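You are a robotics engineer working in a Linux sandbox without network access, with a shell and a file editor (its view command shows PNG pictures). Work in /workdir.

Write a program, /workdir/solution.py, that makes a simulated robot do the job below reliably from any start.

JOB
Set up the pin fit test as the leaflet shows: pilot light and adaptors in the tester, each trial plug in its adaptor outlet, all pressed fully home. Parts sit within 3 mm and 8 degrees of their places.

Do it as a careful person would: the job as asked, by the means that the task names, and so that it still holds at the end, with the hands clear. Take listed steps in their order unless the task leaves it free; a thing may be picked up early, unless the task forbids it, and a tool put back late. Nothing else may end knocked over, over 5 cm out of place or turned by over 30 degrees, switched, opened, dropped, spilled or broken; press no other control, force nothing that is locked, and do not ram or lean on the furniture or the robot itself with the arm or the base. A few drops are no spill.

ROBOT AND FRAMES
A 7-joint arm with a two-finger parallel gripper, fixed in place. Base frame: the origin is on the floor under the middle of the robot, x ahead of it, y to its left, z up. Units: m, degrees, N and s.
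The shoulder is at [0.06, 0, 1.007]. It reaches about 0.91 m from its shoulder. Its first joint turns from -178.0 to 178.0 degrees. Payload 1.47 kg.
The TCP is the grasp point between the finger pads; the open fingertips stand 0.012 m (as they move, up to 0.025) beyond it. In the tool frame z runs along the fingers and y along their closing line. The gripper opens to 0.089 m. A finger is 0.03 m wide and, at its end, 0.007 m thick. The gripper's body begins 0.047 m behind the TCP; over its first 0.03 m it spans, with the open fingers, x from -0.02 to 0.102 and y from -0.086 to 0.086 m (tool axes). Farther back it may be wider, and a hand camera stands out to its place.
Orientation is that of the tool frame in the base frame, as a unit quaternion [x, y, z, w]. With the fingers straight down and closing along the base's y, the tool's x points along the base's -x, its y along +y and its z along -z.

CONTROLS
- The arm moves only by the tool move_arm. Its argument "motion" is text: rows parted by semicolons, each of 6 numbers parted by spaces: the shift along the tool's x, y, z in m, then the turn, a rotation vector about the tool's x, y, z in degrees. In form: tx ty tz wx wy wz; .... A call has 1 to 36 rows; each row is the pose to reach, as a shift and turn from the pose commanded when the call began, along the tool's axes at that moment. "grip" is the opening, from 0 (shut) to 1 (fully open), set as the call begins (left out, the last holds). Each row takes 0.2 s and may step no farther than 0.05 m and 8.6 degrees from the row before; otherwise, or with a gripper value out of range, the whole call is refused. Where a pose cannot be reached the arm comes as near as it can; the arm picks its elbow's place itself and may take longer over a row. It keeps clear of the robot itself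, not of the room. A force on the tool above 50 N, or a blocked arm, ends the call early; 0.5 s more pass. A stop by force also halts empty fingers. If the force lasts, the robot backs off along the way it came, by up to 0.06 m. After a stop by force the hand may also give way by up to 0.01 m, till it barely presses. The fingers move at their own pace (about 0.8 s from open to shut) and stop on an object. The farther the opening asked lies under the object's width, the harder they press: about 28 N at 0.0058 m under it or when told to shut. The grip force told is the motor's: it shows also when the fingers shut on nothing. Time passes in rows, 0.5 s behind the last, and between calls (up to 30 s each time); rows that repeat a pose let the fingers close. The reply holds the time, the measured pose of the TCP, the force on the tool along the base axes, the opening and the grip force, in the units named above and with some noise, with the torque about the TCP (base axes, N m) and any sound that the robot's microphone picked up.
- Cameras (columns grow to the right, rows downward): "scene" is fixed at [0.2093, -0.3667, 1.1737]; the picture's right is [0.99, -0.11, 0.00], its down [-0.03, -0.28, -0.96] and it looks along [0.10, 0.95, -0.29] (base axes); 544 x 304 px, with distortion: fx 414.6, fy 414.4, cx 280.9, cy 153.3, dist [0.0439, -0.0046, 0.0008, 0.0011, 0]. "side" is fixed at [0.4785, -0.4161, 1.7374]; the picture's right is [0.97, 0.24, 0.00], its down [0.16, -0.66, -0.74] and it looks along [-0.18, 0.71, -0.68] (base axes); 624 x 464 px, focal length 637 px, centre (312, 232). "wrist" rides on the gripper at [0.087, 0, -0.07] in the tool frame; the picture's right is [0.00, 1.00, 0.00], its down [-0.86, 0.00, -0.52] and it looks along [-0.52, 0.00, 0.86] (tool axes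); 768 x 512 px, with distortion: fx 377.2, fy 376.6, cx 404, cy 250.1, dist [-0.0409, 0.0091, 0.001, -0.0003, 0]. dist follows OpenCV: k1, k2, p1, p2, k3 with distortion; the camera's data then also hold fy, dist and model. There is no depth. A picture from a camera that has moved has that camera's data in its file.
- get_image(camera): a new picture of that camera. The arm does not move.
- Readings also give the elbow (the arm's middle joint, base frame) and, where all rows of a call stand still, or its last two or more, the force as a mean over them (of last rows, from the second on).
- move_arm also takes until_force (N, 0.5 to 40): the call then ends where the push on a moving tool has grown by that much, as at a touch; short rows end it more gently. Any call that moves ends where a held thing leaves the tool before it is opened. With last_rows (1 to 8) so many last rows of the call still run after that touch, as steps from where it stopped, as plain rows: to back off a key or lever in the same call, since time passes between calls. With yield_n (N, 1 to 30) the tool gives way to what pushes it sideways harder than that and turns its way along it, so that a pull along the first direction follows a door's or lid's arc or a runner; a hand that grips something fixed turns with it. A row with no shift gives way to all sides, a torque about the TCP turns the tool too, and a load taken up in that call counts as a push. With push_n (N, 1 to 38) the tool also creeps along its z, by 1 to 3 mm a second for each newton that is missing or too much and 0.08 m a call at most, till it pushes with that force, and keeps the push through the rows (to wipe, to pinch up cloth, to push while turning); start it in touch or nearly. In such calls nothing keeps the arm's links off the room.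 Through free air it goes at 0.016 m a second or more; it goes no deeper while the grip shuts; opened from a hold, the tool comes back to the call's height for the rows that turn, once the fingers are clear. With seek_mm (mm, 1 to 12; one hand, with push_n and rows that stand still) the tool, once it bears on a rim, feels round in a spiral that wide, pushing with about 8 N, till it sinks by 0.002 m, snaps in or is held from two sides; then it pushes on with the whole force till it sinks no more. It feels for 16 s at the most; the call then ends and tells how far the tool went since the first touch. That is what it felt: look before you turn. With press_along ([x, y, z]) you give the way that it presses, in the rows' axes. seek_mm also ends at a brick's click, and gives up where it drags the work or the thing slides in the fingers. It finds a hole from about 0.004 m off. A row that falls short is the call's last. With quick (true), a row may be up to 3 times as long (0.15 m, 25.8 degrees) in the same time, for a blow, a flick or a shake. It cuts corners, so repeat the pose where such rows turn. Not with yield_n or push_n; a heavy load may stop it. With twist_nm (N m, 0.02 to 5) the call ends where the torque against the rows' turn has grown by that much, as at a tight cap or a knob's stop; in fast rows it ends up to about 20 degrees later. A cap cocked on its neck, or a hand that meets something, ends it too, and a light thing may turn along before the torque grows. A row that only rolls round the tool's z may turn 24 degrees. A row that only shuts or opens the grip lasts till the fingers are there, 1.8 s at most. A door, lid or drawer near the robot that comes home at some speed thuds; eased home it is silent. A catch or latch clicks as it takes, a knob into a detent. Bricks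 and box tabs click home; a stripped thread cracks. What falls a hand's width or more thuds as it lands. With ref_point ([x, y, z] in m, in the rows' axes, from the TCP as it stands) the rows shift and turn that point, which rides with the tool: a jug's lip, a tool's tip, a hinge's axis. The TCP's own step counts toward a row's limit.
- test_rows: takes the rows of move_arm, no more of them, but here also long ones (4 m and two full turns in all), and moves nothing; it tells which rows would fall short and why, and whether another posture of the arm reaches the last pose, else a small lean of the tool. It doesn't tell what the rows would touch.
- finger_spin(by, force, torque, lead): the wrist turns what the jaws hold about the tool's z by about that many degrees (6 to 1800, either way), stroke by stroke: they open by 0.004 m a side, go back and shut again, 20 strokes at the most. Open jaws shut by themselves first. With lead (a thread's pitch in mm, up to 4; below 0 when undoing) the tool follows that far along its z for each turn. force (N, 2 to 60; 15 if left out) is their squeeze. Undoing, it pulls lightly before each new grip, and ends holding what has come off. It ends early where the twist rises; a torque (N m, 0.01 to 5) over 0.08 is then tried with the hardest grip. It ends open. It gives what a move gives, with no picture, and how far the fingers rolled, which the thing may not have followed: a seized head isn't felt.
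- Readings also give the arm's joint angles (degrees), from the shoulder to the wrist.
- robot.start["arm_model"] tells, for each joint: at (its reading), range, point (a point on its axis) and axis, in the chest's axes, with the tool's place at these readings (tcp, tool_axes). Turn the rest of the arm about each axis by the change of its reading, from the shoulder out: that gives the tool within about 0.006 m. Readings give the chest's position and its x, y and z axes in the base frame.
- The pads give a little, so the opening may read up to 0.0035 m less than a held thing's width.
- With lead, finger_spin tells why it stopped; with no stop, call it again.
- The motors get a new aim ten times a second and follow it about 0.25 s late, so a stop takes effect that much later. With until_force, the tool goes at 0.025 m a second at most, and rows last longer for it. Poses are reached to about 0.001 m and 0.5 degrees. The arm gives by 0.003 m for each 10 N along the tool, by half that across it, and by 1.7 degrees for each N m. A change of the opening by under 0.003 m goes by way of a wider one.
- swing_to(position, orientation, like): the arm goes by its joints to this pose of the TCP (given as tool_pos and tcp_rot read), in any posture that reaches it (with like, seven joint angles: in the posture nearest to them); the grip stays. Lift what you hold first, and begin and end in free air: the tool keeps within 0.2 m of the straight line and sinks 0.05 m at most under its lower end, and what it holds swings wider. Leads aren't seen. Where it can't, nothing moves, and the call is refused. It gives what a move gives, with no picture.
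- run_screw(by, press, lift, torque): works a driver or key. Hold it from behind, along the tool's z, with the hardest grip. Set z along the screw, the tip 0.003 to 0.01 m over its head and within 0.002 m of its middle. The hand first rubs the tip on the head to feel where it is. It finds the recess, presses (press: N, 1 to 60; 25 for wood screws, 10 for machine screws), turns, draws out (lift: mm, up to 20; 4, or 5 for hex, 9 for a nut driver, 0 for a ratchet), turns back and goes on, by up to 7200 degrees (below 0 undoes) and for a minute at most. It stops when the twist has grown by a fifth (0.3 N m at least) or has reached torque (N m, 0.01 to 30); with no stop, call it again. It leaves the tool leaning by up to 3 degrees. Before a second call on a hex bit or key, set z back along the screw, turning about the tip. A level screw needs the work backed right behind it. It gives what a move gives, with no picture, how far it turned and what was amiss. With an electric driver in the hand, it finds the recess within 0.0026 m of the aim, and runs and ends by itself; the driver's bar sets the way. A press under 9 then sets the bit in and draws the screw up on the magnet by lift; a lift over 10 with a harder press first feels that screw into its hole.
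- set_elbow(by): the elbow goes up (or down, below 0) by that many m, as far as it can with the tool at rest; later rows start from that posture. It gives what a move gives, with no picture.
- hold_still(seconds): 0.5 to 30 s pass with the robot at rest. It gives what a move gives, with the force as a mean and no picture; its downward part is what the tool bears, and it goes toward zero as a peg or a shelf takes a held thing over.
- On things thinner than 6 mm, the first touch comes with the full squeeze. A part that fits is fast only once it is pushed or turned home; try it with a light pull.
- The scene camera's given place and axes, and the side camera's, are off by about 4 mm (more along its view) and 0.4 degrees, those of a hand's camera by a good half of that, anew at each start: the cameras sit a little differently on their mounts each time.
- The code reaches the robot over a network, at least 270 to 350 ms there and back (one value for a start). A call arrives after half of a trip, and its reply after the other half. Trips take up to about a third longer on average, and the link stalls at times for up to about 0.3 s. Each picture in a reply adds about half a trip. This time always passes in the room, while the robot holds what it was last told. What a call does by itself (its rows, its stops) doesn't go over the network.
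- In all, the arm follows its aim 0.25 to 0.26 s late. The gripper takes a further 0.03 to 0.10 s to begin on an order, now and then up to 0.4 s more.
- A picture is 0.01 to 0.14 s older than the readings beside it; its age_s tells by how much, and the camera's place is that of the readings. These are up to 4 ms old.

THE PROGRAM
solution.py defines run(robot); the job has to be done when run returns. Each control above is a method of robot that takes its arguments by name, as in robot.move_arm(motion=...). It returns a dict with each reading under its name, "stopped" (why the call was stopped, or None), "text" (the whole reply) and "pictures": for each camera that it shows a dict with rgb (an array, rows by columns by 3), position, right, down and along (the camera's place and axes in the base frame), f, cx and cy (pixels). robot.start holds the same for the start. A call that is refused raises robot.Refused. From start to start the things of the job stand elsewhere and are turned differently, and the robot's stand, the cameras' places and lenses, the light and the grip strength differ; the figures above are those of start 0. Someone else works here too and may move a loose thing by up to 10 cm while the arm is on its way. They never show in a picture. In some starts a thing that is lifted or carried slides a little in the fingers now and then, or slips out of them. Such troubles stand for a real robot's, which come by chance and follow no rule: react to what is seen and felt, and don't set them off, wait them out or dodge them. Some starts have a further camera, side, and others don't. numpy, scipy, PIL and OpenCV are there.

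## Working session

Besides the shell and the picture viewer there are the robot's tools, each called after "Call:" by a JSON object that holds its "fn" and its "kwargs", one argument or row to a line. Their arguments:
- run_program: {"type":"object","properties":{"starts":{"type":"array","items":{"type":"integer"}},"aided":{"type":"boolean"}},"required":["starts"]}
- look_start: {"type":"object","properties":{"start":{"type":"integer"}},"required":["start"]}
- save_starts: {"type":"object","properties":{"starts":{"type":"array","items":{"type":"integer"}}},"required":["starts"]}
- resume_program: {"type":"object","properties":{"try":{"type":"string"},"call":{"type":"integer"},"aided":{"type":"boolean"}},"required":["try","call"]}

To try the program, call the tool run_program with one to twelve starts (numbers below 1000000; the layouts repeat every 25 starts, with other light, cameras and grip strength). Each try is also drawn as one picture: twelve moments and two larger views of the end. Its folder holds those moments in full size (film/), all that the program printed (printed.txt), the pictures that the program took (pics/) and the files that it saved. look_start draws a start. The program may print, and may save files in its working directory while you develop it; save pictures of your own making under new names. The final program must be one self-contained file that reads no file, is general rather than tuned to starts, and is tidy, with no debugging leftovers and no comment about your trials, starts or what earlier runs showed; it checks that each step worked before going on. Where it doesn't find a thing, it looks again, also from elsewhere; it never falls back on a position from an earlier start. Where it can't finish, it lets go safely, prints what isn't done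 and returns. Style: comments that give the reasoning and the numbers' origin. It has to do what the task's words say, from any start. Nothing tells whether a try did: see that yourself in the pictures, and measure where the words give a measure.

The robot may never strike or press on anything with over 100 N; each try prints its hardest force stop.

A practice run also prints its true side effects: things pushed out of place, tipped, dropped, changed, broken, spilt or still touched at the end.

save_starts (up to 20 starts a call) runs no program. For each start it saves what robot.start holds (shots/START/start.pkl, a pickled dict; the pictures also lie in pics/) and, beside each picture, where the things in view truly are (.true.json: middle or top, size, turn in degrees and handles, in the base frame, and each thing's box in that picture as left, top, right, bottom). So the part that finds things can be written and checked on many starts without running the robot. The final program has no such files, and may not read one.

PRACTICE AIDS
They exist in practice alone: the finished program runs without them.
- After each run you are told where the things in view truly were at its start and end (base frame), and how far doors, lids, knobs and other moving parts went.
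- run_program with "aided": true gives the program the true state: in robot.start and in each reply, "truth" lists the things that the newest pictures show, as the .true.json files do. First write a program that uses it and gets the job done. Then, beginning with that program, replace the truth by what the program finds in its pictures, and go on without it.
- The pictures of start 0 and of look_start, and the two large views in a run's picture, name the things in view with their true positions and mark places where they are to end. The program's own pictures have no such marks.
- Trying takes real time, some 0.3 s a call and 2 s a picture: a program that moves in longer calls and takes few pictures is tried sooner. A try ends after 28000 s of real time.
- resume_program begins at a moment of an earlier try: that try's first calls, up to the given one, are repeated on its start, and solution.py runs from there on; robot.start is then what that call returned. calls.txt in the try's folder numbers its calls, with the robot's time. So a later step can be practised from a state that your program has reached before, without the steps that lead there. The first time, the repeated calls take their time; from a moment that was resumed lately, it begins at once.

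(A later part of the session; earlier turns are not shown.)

Call:
{"fn": "run_program", "kwargs": {
  "starts": [3001,3018,3020,3021,3022,3023,3024,3000,3002,3005]
}}

```text
start 3001: the program ran to its end; ended at 1447 s after 1038 calls; force stops 0; side effects: none; picture: runs/027_start3001/film.png
truly, at the start (base frame, m): orange pilot light middle [0.742, 0.008, 0.764], turned 92.0 degrees; white twin adaptor middle [0.454, 0.226, 0.777], turned 121.0 degrees; black twin adaptor middle [0.7, 0.14, 0.785], turned -89.0 degrees; blue trial plug middle [0.329, 0.427, 0.779], turned 138.0 degrees; green trial plug middle [0.493, 0.122, 0.764], turned -55.0 degrees; yellow trial plug middle [0.556, 0.149, 0.77], turned 148.0 degrees; red trial plug middle [0.466, 0.462, 0.77], turned 131.0 degrees; pin fit test work board middle [0.566, 0.226, 0.765], turned -45.0 degrees; pin fit tester middle [0.6, 0.26, 0.78], turned -45.0 degrees; pin fit test leaflet middle [0.738, 0.339, 0.883], turned -45.0 degrees; pink plug pack middle [0.256, 0.454, 0.759], turned -45.0 degrees; blue fuse pack middle [0.305, 0.504, 0.759], turned -45.0 degrees; yellow clip pack middle [0.355, 0.553, 0.759], turned -45.0 degrees
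truly, at the end (base frame, m): orange pilot light middle [0.588, 0.249, 0.807], turned 135.0 degrees; white twin adaptor middle [0.554, 0.308, 0.804], turned -45.0 degrees; black twin adaptor middle [0.647, 0.215, 0.804], turned -45.0 degrees; blue trial plug middle [0.566, 0.32, 0.839], turned 135.0 degrees; green trial plug middle [0.659, 0.226, 0.839], turned 135.0 degrees; yellow trial plug middle [0.542, 0.296, 0.839], turned 136.0 degrees; red trial plug middle [0.635, 0.203, 0.839], turned -44.0 degrees; pin fit test work board middle [0.566, 0.227, 0.765], turned -45.0 degrees; pin fit tester middle [0.6, 0.26, 0.78], turned -45.0 degrees; pin fit test leaflet middle [0.738, 0.339, 0.883], turned -45.0 degrees; pink plug pack middle [0.256, 0.454, 0.759], turned -45.0 degrees; blue fuse pack middle [0.305, 0.504, 0.759], turned -45.0 degrees
truly, parts that move: white sample box inner wall turns from 90 (shut) to 0 (open) degrees: 0 at the start, 0 to 0 on the way, 0 at the end; white sample box wall top turns from 90 (shut) to 0 (open) degrees: -0 at the start, -0 to -0 on the way, -0 at the end; white sample box left front ear turns from 90 (shut) to 0 (open) degrees: -0 at the start, -0 to -0 on the way, -0 at the end; white sample box front wall turns from 90 (shut) to 0 (open) degrees: -0 at the start, -0 to -0 on the way, -0 at the end; white sample box right front ear turns from 90 (shut) to 0 (open) degrees: -0 at the start, -0 to -0 on the way, -0 at the end; white sample box left side turns from 90 (shut) to 0 (open) degrees: -0 at the start, -0 to -0 on the way, -0 at the end; red wire root turns from -90 (shut) to 90 (open) degrees: -0 at the start, -0 to -0 on the way, -0 at the end
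the fingers did not get hold of the yellow plug
the fingers did not get hold of the yellow plug
all seven parts are pressed home

start 3018: the program ran to its end; ended at 1347 s after 945 calls; force stops 1, the hardest at 50 N; side effects: none; picture: runs/027_start3018/film.png
truly, at the start (base frame, m): orange pilot light middle [0.273, 0.5, 0.786], turned 84.0 degrees; white twin adaptor middle [0.153, 0.644, 0.77], turned -127.0 degrees; black twin adaptor middle [0.534, 0.349, 0.786], turned -49.0 degrees; blue trial plug middle [0.258, 0.594, 0.77], turned 48.0 degrees; green trial plug middle [0.586, 0.308, 0.77], turned -67.0 degrees; yellow trial plug middle [0.295, 0.442, 0.77], turned -16.0 degrees; red trial plug middle [0.347, 0.358, 0.766], turned 138.0 degrees; pin fit test work board middle [0.389, 0.474, 0.765], turned -45.0 degrees; pin fit tester middle [0.423, 0.508, 0.78], turned -45.0 degrees; pin fit test leaflet middle [0.561, 0.587, 0.883], turned -45.0 degrees
truly, at the end (base frame, m): orange pilot light middle [0.411, 0.497, 0.807], turned 135.0 degrees; white twin adaptor middle [0.377, 0.556, 0.804], turned -45.0 degrees; black twin adaptor middle [0.47, 0.462, 0.804], turned -45.0 degrees; blue trial plug middle [0.389, 0.567, 0.839], turned 135.0 degrees; green trial plug middle [0.482, 0.474, 0.839], turned 135.0 degrees; yellow trial plug middle [0.365, 0.543, 0.839], turned 135.0 degrees; red trial plug middle [0.458, 0.45, 0.839], turned 134.0 degrees; pin fit tester middle [0.423, 0.508, 0.78], turned -45.0 degrees; pin fit test work board middle [0.389, 0.474, 0.765], turned -45.0 degrees; pin fit test leaflet middle [0.561, 0.587, 0.883], turned -45.0 degrees
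truly, parts that move: white sample box inner wall turns from 90 (shut) to 0 (open) degrees: 0 at the start, 0 to 0 on the way, 0 at the end; white sample box wall top turns from 90 (shut) to 0 (open) degrees: -0 at the start, -0 to -0 on the way, -0 at the end; white sample box left front ear turns from 90 (shut) to 0 (open) degrees: -0 at the start, -0 to -0 on the way, -0 at the end; white sample box front wall turns from 90 (shut) to 0 (open) degrees: -0 at the start, -0 to -0 on the way, -0 at the end; white sample box right front ear turns from 90 (shut) to 0 (open) degrees: -0 at the start, -0 to -0 on the way, -0 at the end; white sample box left side turns from 90 (shut) to 0 (open) degrees: -0 at the start, -0 to -0 on the way, -0 at the end; red wire root turns from -90 (shut) to 90 (open) degrees: -0 at the start, -0 to -0 on the way, -0 at the end; red wire turns from -90 (shut) to 90 (open) degrees: -0 at the start, -0 to -0 on the way, -0 at the end
the fingers did not get hold of the black adaptor
the red plug may have been moved
planning anew
all seven parts are pressed home

start 3020: the program ran to its end; ended at 1397 s after 995 calls; force stops 1, the hardest at 50 N; side effects: none; picture: runs/027_start3020/film.png
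truly, at the start (base frame, m): orange pilot light middle [0.426, 0.33, 0.774], turned 99.0 degrees; white twin adaptor middle [0.373, 0.636, 0.78], turned -54.0 degrees; black twin adaptor middle [0.633, 0.403, 0.785], turned 53.0 degrees; blue trial plug middle [0.322, 0.483, 0.77], turned -102.0 degrees; green trial plug middle [0.575, 0.283, 0.767], turned -1.0 degrees; yellow trial plug middle [0.524, 0.239, 0.779], turned 171.0 degrees; red trial plug middle [0.299, 0.602, 0.77], turned -132.0 degrees
truly, at the end (base frame, m): orange pilot light middle [0.447, 0.532, 0.807], turned 134.0 degrees; white twin adaptor middle [0.412, 0.591, 0.804], turned -45.0 degrees; black twin adaptor middle [0.506, 0.497, 0.804], turned -45.0 degrees; blue trial plug middle [0.424, 0.603, 0.839], turned 135.0 degrees; green trial plug middle [0.517, 0.509, 0.839], turned 135.0 degrees; yellow trial plug middle [0.4, 0.579, 0.839], turned 134.0 degrees; red trial plug middle [0.493, 0.485, 0.839], turned 135.0 degrees; pin fit tester middle [0.458, 0.543, 0.78], turned -45.0 degrees; pin fit test work board middle [0.424, 0.509, 0.765], turned -45.0 degrees; pin fit test leaflet middle [0.597, 0.622, 0.883], turned -45.0 degrees
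truly, parts that move: white sample box inner wall turns from 90 (shut) to 0 (open) degrees: 0 at the start, 0 to 0 on the way, 0 at the end; white sample box left front ear turns from 90 (shut) to 0 (open) degrees: -0 at the start, -0 to -0 on the way, -0 at the end; white sample box wall top turns from 90 (shut) to 0 (open) degrees: -0 at the start, -0 to -0 on the way, -0 at the end; white sample box front wall turns from 90 (shut) to 0 (open) degrees: -0 at the start, -0 to -0 on the way, -0 at the end; white sample box left side turns from 90 (shut) to 0 (open) degrees: -0 at the start, -0 to -0 on the way, -0 at the end; white sample box right front ear turns from 90 (shut) to 0 (open) degrees: -0 at the start, -0 to -0 on the way, -0 at the end
all seven parts are pressed home

start 3021: the program ran to its end; ended at 1150 s after 797 calls; force stops 0; side effects: none; picture: runs/027_start3021/film.png
truly, at the start (base frame, m): orange pilot light middle [0.521, 0.275, 0.786], turned 97.0 degrees; white twin adaptor middle [0.349, 0.472, 0.78], turned 81.0 degrees; black twin adaptor middle [0.524, 0.124, 0.772], turned 166.0 degrees; blue trial plug middle [0.181, 0.508, 0.779], turned -34.0 degrees; green trial plug middle [0.655, 0.188, 0.779], turned -131.0 degrees; yellow trial plug middle [0.368, 0.249, 0.779], turned -104.0 degrees; red trial plug middle [0.333, 0.627, 0.779], turned 108.0 degrees; pin fit test work board middle [0.424, 0.368, 0.765], turned -45.0 degrees; pin fit tester middle [0.458, 0.402, 0.78], turned -45.0 degrees
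truly, at the end (base frame, m): orange pilot light middle [0.447, 0.391, 0.807], turned -45.0 degrees; white twin adaptor middle [0.412, 0.45, 0.804], turned -45.0 degrees; black twin adaptor middle [0.506, 0.356, 0.804], turned -45.0 degrees; blue trial plug middle [0.424, 0.461, 0.839], turned -45.0 degrees; green trial plug middle [0.517, 0.368, 0.839], turned 135.0 degrees; yellow trial plug middle [0.4, 0.437, 0.839], turned -45.0 degrees; red trial plug middle [0.493, 0.344, 0.839], turned -45.0 degrees; pin fit tester middle [0.458, 0.402, 0.78], turned -45.0 degrees; pin fit test work board middle [0.424, 0.368, 0.765], turned -45.0 degrees; pin fit test leaflet middle [0.597, 0.481, 0.883], turned -45.0 degrees
truly, parts that move: white sample box inner wall turns from 90 (shut) to 0 (open) degrees: 0 at the start, 0 to 0 on the way, 0 at the end; white sample box wall top turns from 90 (shut) to 0 (open) degrees: -0 at the start, -0 to -0 on the way, -0 at the end; white sample box left front ear turns from 90 (shut) to 0 (open) degrees: -0 at the start, -0 to -0 on the way, -0 at the end; white sample box front wall turns from 90 (shut) to 0 (open) degrees: -0 at the start, -0 to -0 on the way, -0 at the end; white sample box right front ear turns from 90 (shut) to 0 (open) degrees: -0 at the start, -0 to -0 on the way, -0 at the end; white sample box left side turns from 90 (shut) to 0 (open) degrees: -0 at the start, -0 to -0 on the way, -0 at the end; red wire root turns from -90 (shut) to 90 (open) degrees: -0 at the start, -0 to -0 on the way, -0 at the end; white wire root turns from -90 (shut) to 90 (open) degrees: -0 at the start, -0 to -0 on the way, -0 at the end
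all seven parts are pressed home

start 3022: the program ran to its end; ended at 1146 s after 795 calls; force stops 0; side effects: none; picture: runs/027_start3022/film.png
truly, at the start (base frame, m): orange pilot light middle [0.138, 0.543, 0.774], turned 12.0 degrees; white twin adaptor middle [0.227, 0.407, 0.77], turned 27.0 degrees; black twin adaptor middle [0.594, 0.304, 0.786], turned 35.0 degrees; blue trial plug middle [0.426, 0.317, 0.77], turned 5.0 degrees; green trial plug middle [0.509, 0.127, 0.779], turned 117.0 degrees; yellow trial plug middle [0.592, 0.211, 0.764], turned 28.0 degrees; red trial plug middle [0.233, 0.639, 0.764], turned -123.0 degrees; pin fit tester middle [0.423, 0.437, 0.78], turned -45.0 degrees; pin fit test leaflet middle [0.561, 0.516, 0.883], turned -45.0 degrees; pin fit test work board middle [0.389, 0.403, 0.765], turned -45.0 degrees
truly, at the end (base frame, m): orange pilot light middle [0.412, 0.426, 0.807], turned 136.0 degrees; white twin adaptor middle [0.377, 0.485, 0.804], turned -45.0 degrees; black twin adaptor middle [0.471, 0.392, 0.804], turned -45.0 degrees; blue trial plug middle [0.389, 0.497, 0.839], turned 135.0 degrees; green trial plug middle [0.483, 0.404, 0.839], turned 135.0 degrees; yellow trial plug middle [0.365, 0.473, 0.839], turned 135.0 degrees; red trial plug middle [0.458, 0.379, 0.839], turned 135.0 degrees; pin fit tester middle [0.423, 0.437, 0.78], turned -45.0 degrees; pin fit test work board middle [0.389, 0.403, 0.765], turned -45.0 degrees; pin fit test leaflet middle [0.561, 0.516, 0.883], turned -45.0 degrees
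truly, parts that move: white sample box inner wall turns from 90 (shut) to 0 (open) degrees: 0 at the start, 0 to 0 on the way, 0 at the end; white sample box wall top turns from 90 (shut) to 0 (open) degrees: -0 at the start, -0 to -0 on the way, -0 at the end; white sample box left front ear turns from 90 (shut) to 0 (open) degrees: -0 at the start, -0 to -0 on the way, -0 at the end; white sample box front wall turns from 90 (shut) to 0 (open) degrees: -0 at the start, -0 to -0 on the way, -0 at the end; white sample box right front ear turns from 90 (shut) to 0 (open) degrees: -0 at the start, -0 to -0 on the way, -0 at the end; white sample box left side turns from 90 (shut) to 0 (open) degrees: -0 at the start, -0 to -0 on the way, -0 at the end; red wire root turns from -90 (shut) to 90 (open) degrees: -0 at the start, -0 to -0 on the way, -0 at the end; red wire turns from -90 (shut) to 90 (open) degrees: -0 at the start, -0 to -0 on the way, -0 at the end
looking round for the black adaptor
all seven parts are pressed home

start 3023: the program ran to its end; ended at 1477 s after 1067 calls; force stops 0; side effects: none; picture: runs/027_start3023/film.png
truly, at the start (base frame, m): orange pilot light middle [0.127, 0.689, 0.786], turned -10.0 degrees; white twin adaptor middle [0.197, 0.723, 0.78], turned -159.0 degrees; black twin adaptor middle [0.588, 0.427, 0.776], turned 135.0 degrees; blue trial plug middle [0.242, 0.513, 0.779], turned 135.0 degrees; green trial plug middle [0.427, 0.325, 0.779], turned 4.0 degrees; yellow trial plug middle [0.388, 0.479, 0.77], turned 179.0 degrees; red trial plug middle [0.333, 0.558, 0.77], turned -143.0 degrees
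truly, at the end (base frame, m): orange pilot light middle [0.376, 0.603, 0.807], turned -44.0 degrees; white twin adaptor middle [0.341, 0.662, 0.804], turned -45.0 degrees; black twin adaptor middle [0.435, 0.568, 0.804], turned -45.0 degrees; blue trial plug middle [0.353, 0.674, 0.839], turned -45.0 degrees; green trial plug middle [0.447, 0.58, 0.839], turned -46.0 degrees; yellow trial plug middle [0.329, 0.649, 0.839], turned 135.0 degrees; red trial plug middle [0.423, 0.556, 0.839], turned 134.0 degrees; pin fit tester middle [0.387, 0.614, 0.78], turned -45.0 degrees; pin fit test work board middle [0.353, 0.58, 0.765], turned -45.0 degrees; pin fit test leaflet middle [0.526, 0.693, 0.883], turned -45.0 degrees
truly, parts that move: white sample box inner wall turns from 90 (shut) to 0 (open) degrees: 0 at the start, 0 to 0 on the way, 0 at the end; white sample box left front ear turns from 90 (shut) to 0 (open) degrees: -0 at the start, -0 to -0 on the way, -0 at the end; white sample box wall top turns from 90 (shut) to 0 (open) degrees: -0 at the start, -0 to -0 on the way, -0 at the end; white sample box front wall turns from 90 (shut) to 0 (open) degrees: -0 at the start, -0 to -0 on the way, -0 at the end; white sample box left side turns from 90 (shut) to 0 (open) degrees: -0 at the start, -0 to -0 on the way, -0 at the end; white sample box right front ear turns from 90 (shut) to 0 (open) degrees: -0 at the start, -0 to -0 on the way, -0 at the end; red wire root turns from -90 (shut) to 90 (open) degrees: -0 at the start, -0 to -0 on the way, -0 at the end; red wire turns from -90 (shut) to 90 (open) degrees: -0 at the start, -0 to -0 on the way, -0 at the end
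swing stopped: the held thing left the tool; the commanded pose is now the measured one
looking round for the white adaptor
the black adaptor did not go in
all seven parts are pressed home

start 3024: the program ran to its end; ended at 1329 s after 952 calls; force stops 1, the hardest at 50 N; side effects: none; picture: runs/027_start3024/film.png
truly, at the start (base frame, m): orange pilot light middle [0.094, 0.68, 0.774], turned 170.0 degrees; white twin adaptor middle [0.255, 0.51, 0.778], turned 82.0 degrees; black twin adaptor middle [0.345, 0.419, 0.778], turned -113.0 degrees; blue trial plug middle [0.195, 0.638, 0.77], turned 35.0 degrees; green trial plug middle [0.252, 0.613, 0.77], turned 55.0 degrees; yellow trial plug middle [0.264, 0.415, 0.779], turned 168.0 degrees; red trial plug middle [0.251, 0.748, 0.77], turned -100.0 degrees; pin fit test work board middle [0.353, 0.509, 0.765], turned -45.0 degrees; pin fit tester middle [0.387, 0.543, 0.78], turned -45.0 degrees
truly, at the end (base frame, m): orange pilot light middle [0.376, 0.532, 0.807], turned 135.0 degrees; white twin adaptor middle [0.342, 0.591, 0.804], turned -45.0 degrees; black twin adaptor middle [0.435, 0.498, 0.804], turned -45.0 degrees; blue trial plug middle [0.353, 0.603, 0.839], turned -45.0 degrees; green trial plug middle [0.447, 0.509, 0.839], turned 136.0 degrees; yellow trial plug middle [0.329, 0.579, 0.839], turned 136.0 degrees; red trial plug middle [0.422, 0.485, 0.839], turned 135.0 degrees; pin fit tester middle [0.387, 0.543, 0.78], turned -45.0 degrees; pin fit test work board middle [0.353, 0.509, 0.765], turned -45.0 degrees; pin fit test leaflet middle [0.526, 0.622, 0.883], turned -45.0 degrees
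truly, parts that move: white sample box inner wall turns from 90 (shut) to 0 (open) degrees: 0 at the start, 0 to 0 on the way, 0 at the end; white sample box left front ear turns from 90 (shut) to 0 (open) degrees: -0 at the start, -0 to -0 on the way, -0 at the end; white sample box wall top turns from 90 (shut) to 0 (open) degrees: -0 at the start, -0 to -0 on the way, -0 at the end; white sample box front wall turns from 90 (shut) to 0 (open) degrees: -0 at the start, -0 to -0 on the way, -0 at the end; white sample box left side turns from 90 (shut) to 0 (open) degrees: -0 at the start, -0 to -0 on the way, -0 at the end; white sample box right front ear turns from 90 (shut) to 0 (open) degrees: -0 at the start, -0 to -0 on the way, -0 at the end
the blue plug may have been moved
swing stopped: the held thing left the tool; the commanded pose is now the measured one
looking round for the blue plug
the green plug may have been moved
all seven parts are pressed home

start 3000: the program ran to its end; ended at 1367 s after 965 calls; force stops 0; side effects: none; picture: runs/027_start3000/film.png
truly, at the start (base frame, m): orange pilot light middle [0.22, 0.508, 0.786], turned -49.0 degrees; white twin adaptor middle [0.123, 0.74, 0.772], turned 104.0 degrees; black twin adaptor middle [0.545, 0.406, 0.772], turned -121.0 degrees; blue trial plug middle [0.223, 0.59, 0.77], turned -172.0 degrees; green trial plug middle [0.407, 0.294, 0.779], turned -16.0 degrees; yellow trial plug middle [0.419, 0.431, 0.77], turned -58.0 degrees; red trial plug middle [0.16, 0.542, 0.779], turned -83.0 degrees
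truly, at the end (base frame, m): orange pilot light middle [0.341, 0.567, 0.807], turned -46.0 degrees; white twin adaptor middle [0.306, 0.626, 0.804], turned -45.0 degrees; black twin adaptor middle [0.4, 0.533, 0.804], turned -46.0 degrees; blue trial plug middle [0.318, 0.638, 0.839], turned 135.0 degrees; green trial plug middle [0.411, 0.544, 0.839], turned 134.0 degrees; yellow trial plug middle [0.294, 0.614, 0.839], turned 135.0 degrees; red trial plug middle [0.387, 0.52, 0.839], turned -46.0 degrees; pin fit tester middle [0.352, 0.579, 0.78], turned -45.0 degrees; pin fit test work board middle [0.318, 0.545, 0.765], turned -45.0 degrees; pin fit test leaflet middle [0.491, 0.658, 0.883], turned -45.0 degrees
truly, parts that move: white sample box inner wall turns from 90 (shut) to 0 (open) degrees: 0 at the start, 0 to 0 on the way, 0 at the end; white sample box left front ear turns from 90 (shut) to 0 (open) degrees: -0 at the start, -0 to -0 on the way, -0 at the end; white sample box wall top turns from 90 (shut) to 0 (open) degrees: -0 at the start, -0 to -0 on the way, -0 at the end; white sample box front wall turns from 90 (shut) to 0 (open) degrees: -0 at the start, -0 to -0 on the way, -0 at the end; white sample box left side turns from 90 (shut) to 0 (open) degrees: -0 at the start, -0 to -0 on the way, -0 at the end; white sample box right front ear turns from 90 (shut) to 0 (open) degrees: -0 at the start, -0 to -0 on the way, -0 at the end
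all seven parts are pressed home

start 3002: the program ran to its end; ended at 1464 s after 1020 calls; force stops 0; side effects: none; picture: runs/027_start3002/film.png
truly, at the start (base frame, m): orange pilot light middle [0.319, 0.686, 0.786], turned -80.0 degrees; white twin adaptor middle [0.358, 0.589, 0.785], turned 19.0 degrees; black twin adaptor middle [0.567, 0.361, 0.78], turned 41.0 degrees; blue trial plug middle [0.409, 0.632, 0.77], turned -30.0 degrees; green trial plug middle [0.567, 0.201, 0.779], turned 22.0 degrees; yellow trial plug middle [0.617, 0.275, 0.77], turned -27.0 degrees; red trial plug middle [0.238, 0.688, 0.779], turned 154.0 degrees
truly, at the end (base frame, m): orange pilot light middle [0.482, 0.497, 0.807], turned -46.0 degrees; white twin adaptor middle [0.448, 0.555, 0.804], turned -45.0 degrees; black twin adaptor middle [0.541, 0.462, 0.804], turned -45.0 degrees; blue trial plug middle [0.46, 0.567, 0.839], turned -45.0 degrees; green trial plug middle [0.553, 0.474, 0.839], turned -45.0 degrees; yellow trial plug middle [0.435, 0.543, 0.839], turned 135.0 degrees; red trial plug middle [0.529, 0.45, 0.839], turned 135.0 degrees; pin fit tester middle [0.493, 0.508, 0.78], turned -45.0 degrees; pin fit test work board middle [0.46, 0.474, 0.765], turned -45.0 degrees; pin fit test leaflet middle [0.632, 0.587, 0.883], turned -45.0 degrees
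truly, parts that move: white sample box left front ear turns from 90 (shut) to 0 (open) degrees: -0 at the start, -0 to -0 on the way, -0 at the end; white sample box inner wall turns from 90 (shut) to 0 (open) degrees: 0 at the start, 0 to 0 on the way, 0 at the end; white sample box wall top turns from 90 (shut) to 0 (open) degrees: -0 at the start, -0 to -0 on the way, -0 at the end; white sample box front wall turns from 90 (shut) to 0 (open) degrees: -0 at the start, -0 to -0 on the way, -0 at the end; white sample box right front ear turns from 90 (shut) to 0 (open) degrees: -0 at the start, -0 to -0 on the way, -0 at the end; white sample box left side turns from 90 (shut) to 0 (open) degrees: -0 at the start, -0 to -0 on the way, -0 at the end
the yellow plug may have been moved
drawing the blue plug into the open
drawing the blue plug into the open
all seven parts are pressed home

start 3005: the program ran to its end; ended at 1215 s after 835 calls; force stops 0; side effects: none; picture: runs/027_start3005/film.png
truly, at the start (base frame, m): orange pilot light middle [0.594, 0.287, 0.774], turned -13.0 degrees; white twin adaptor middle [0.136, 0.651, 0.766], turned 17.0 degrees; black twin adaptor middle [0.416, 0.381, 0.77], turned -63.0 degrees; blue trial plug middle [0.25, 0.552, 0.77], turned 75.0 degrees; green trial plug middle [0.628, 0.316, 0.779], turned -57.0 degrees; yellow trial plug middle [0.516, 0.412, 0.77], turned -45.0 degrees; red trial plug middle [0.196, 0.725, 0.779], turned 6.0 degrees
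truly, at the end (base frame, m): orange pilot light middle [0.447, 0.532, 0.807], turned -44.0 degrees; white twin adaptor middle [0.412, 0.591, 0.804], turned -45.0 degrees; black twin adaptor middle [0.506, 0.498, 0.804], turned -45.0 degrees; blue trial plug middle [0.424, 0.602, 0.839], turned 135.0 degrees; green trial plug middle [0.517, 0.509, 0.839], turned 135.0 degrees; yellow trial plug middle [0.4, 0.579, 0.839], turned 135.0 degrees; red trial plug middle [0.493, 0.485, 0.839], turned -45.0 degrees; pin fit tester middle [0.458, 0.543, 0.78], turned -45.0 degrees; pin fit test work board middle [0.424, 0.509, 0.765], turned -45.0 degrees; pin fit test leaflet middle [0.597, 0.622, 0.883], turned -45.0 degrees
truly, parts that move: white sample box inner wall turns from 90 (shut) to 0 (open) degrees: 0 at the start, 0 to 0 on the way, 0 at the end; white sample box left front ear turns from 90 (shut) to 0 (open) degrees: -0 at the start, -0 to -0 on the way, -0 at the end; white sample box wall top turns from 90 (shut) to 0 (open) degrees: -0 at the start, -0 to -0 on the way, -0 at the end; white sample box front wall turns from 90 (shut) to 0 (open) degrees: -0 at the start, -0 to -0 on the way, -0 at the end; white sample box left side turns from 90 (shut) to 0 (open) degrees: -0 at the start, -0 to -0 on the way, -0 at the end; white sample box right front ear turns from 90 (shut) to 0 (open) degrees: -0 at the start, -0 to -0 on the way, -0 at the end
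all seven parts are pressed home
```

```bash
cd /workdir && python - <<'E'
import numpy as np
# tester, pilot, white, black, blue, green, yellow, red (true end xy, mm)
T={3001:[(600,260),(588,249),(554,308),(647,215),(566,320),(659,226),(542,296),(635,203)],
3018:[(423,508),(411,497),(377,556),(470,462),(389,567),(482,474),(365,543),(458,450)],
3020:[(458,543),(447,532),(412,591),(506,497),(424,603),(517,509),(400,579),(493,485)],
3021:[(458,402),(447,391),(412,450),(506,356),(424,461),(517,368),(400,437),(493,344)],
3022:[(423,437),(412,426),(377,485),(471,392),(389,497),(483,404),(365,473),(458,379)],
3023:[(387,614),(376,603),(341,662),(435,568),(353,674),(447,580),(329,649),(423,556)],
3024:[(387,543),(376,532),(342,591),(435,498),(353,603),(447,509),(329,579),(422,485)],
3000:[(352,579),(341,567),(306,626),(400,533),(318,638),(411,544),(294,614),(387,520)],
3002:[(493,508),(482,497),(448,555),(541,462),(460,567),(553,474),(435,543),(529,450)],
3005:[(458,543),(447,532),(412,591),(506,498),(424,602),(517,509),(400,579),(493,485)]}
R=np.array([[1,1],[-1,1]])/2**.5
want=np.array([(0,-16),(-66,1),(66,1),(-66,18),(66,18),(-66,-16),(66,-16)])
for s,p in T.items():
    p=np.array(p,float); print(s,np.linalg.norm((p[1:]-p[0])@R-want,axis=1).max().round(1),end='; ')
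E
echo; cmp solution.py runs/027_start3005/solution.py && echo same; grep -n -i -E "DEBUG|open\(|pickle|truth|trial|start [0-9]|earlier run|np\.load|imwrite" solution.py; sed -n 1,30p solution.py
```

```text
3001 1.0; 3018 0.8; 3020 0.6; 3021 0.6; 3022 1.1; 3023 0.6; 3024 1.1; 3000 1.1; 3002 1.0; 3005 1.1; 
same
"""Sets up the pin fit test: the pilot light and two adaptors in the tester, and four plugs in the adaptors.

The hand's camera fixes the tester's frame by its white plates, and finds each part by fitting a model of it to
the edges in two or more pictures. Then, in the leaflet's order, each part is looked at closely, taken with a hold
that also suits its outlet (or set down on the way and taken anew), looked at in the fingers, entered lightly,
and pressed home with the shut fingertips. After any mishap the part is looked for again and the step begun anew.

Lengths are in metres unless marked MM or said to be in mm; angles are in degrees unless said to be radians.
"""

import contextlib
import dataclasses
import functools
import itertools

import cv2
import numpy as np
from scipy import ndimage
from scipy.spatial import ConvexHull
from scipy.spatial.transform import Rotation

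MM = 0.001
UP = np.array([0.0, 0.0, 1.0])


# ---------------------------------------------------------------- geometry
# A pose is a 4 x 4 matrix. Most helpers also take stacks of them.

def unit(v):
    v = np.asarray(v, float)
```

View /workdir/runs/027_start3024/film.png

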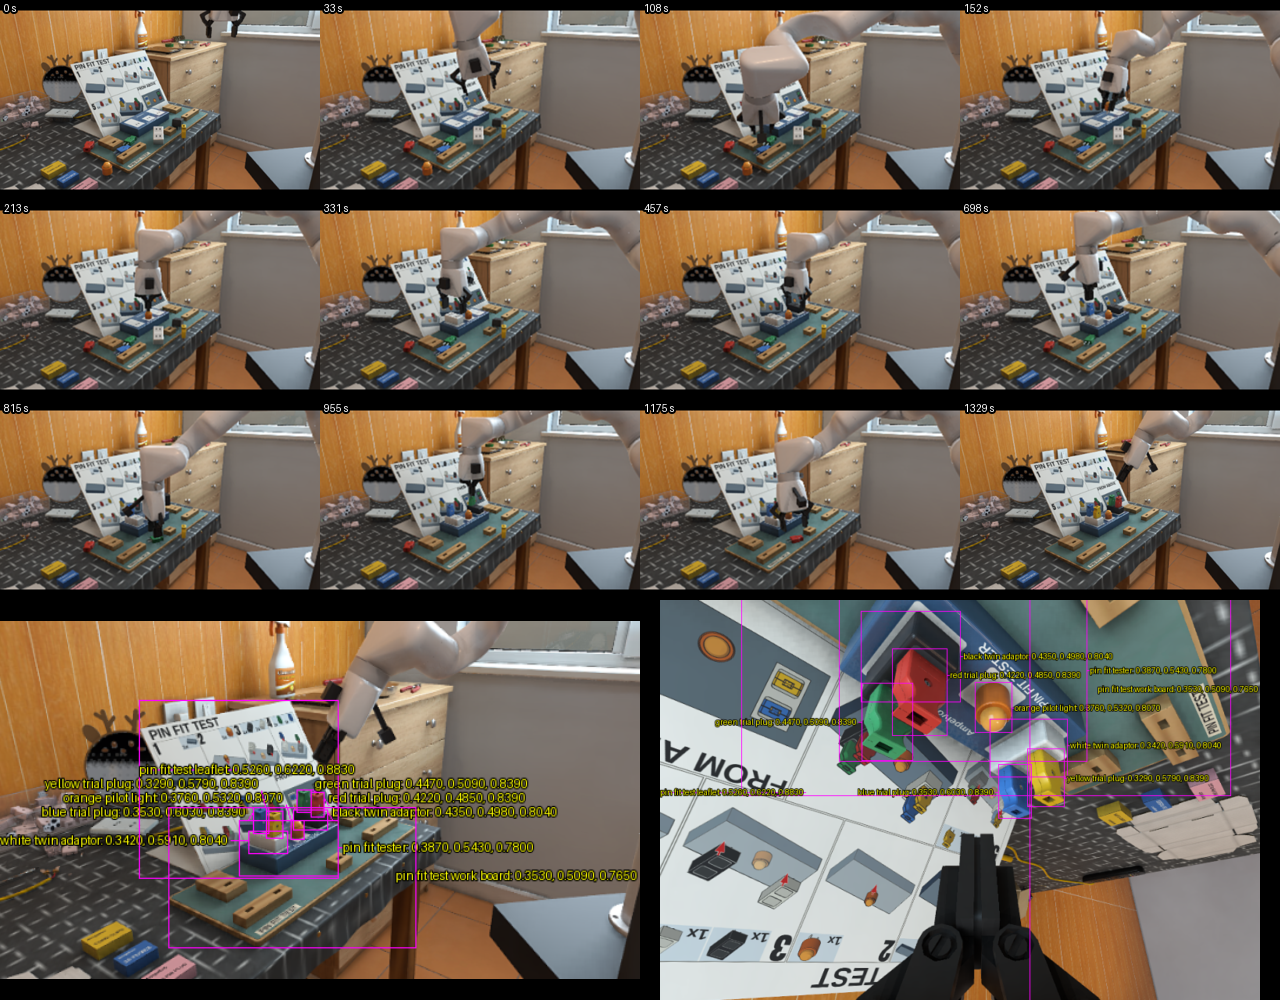

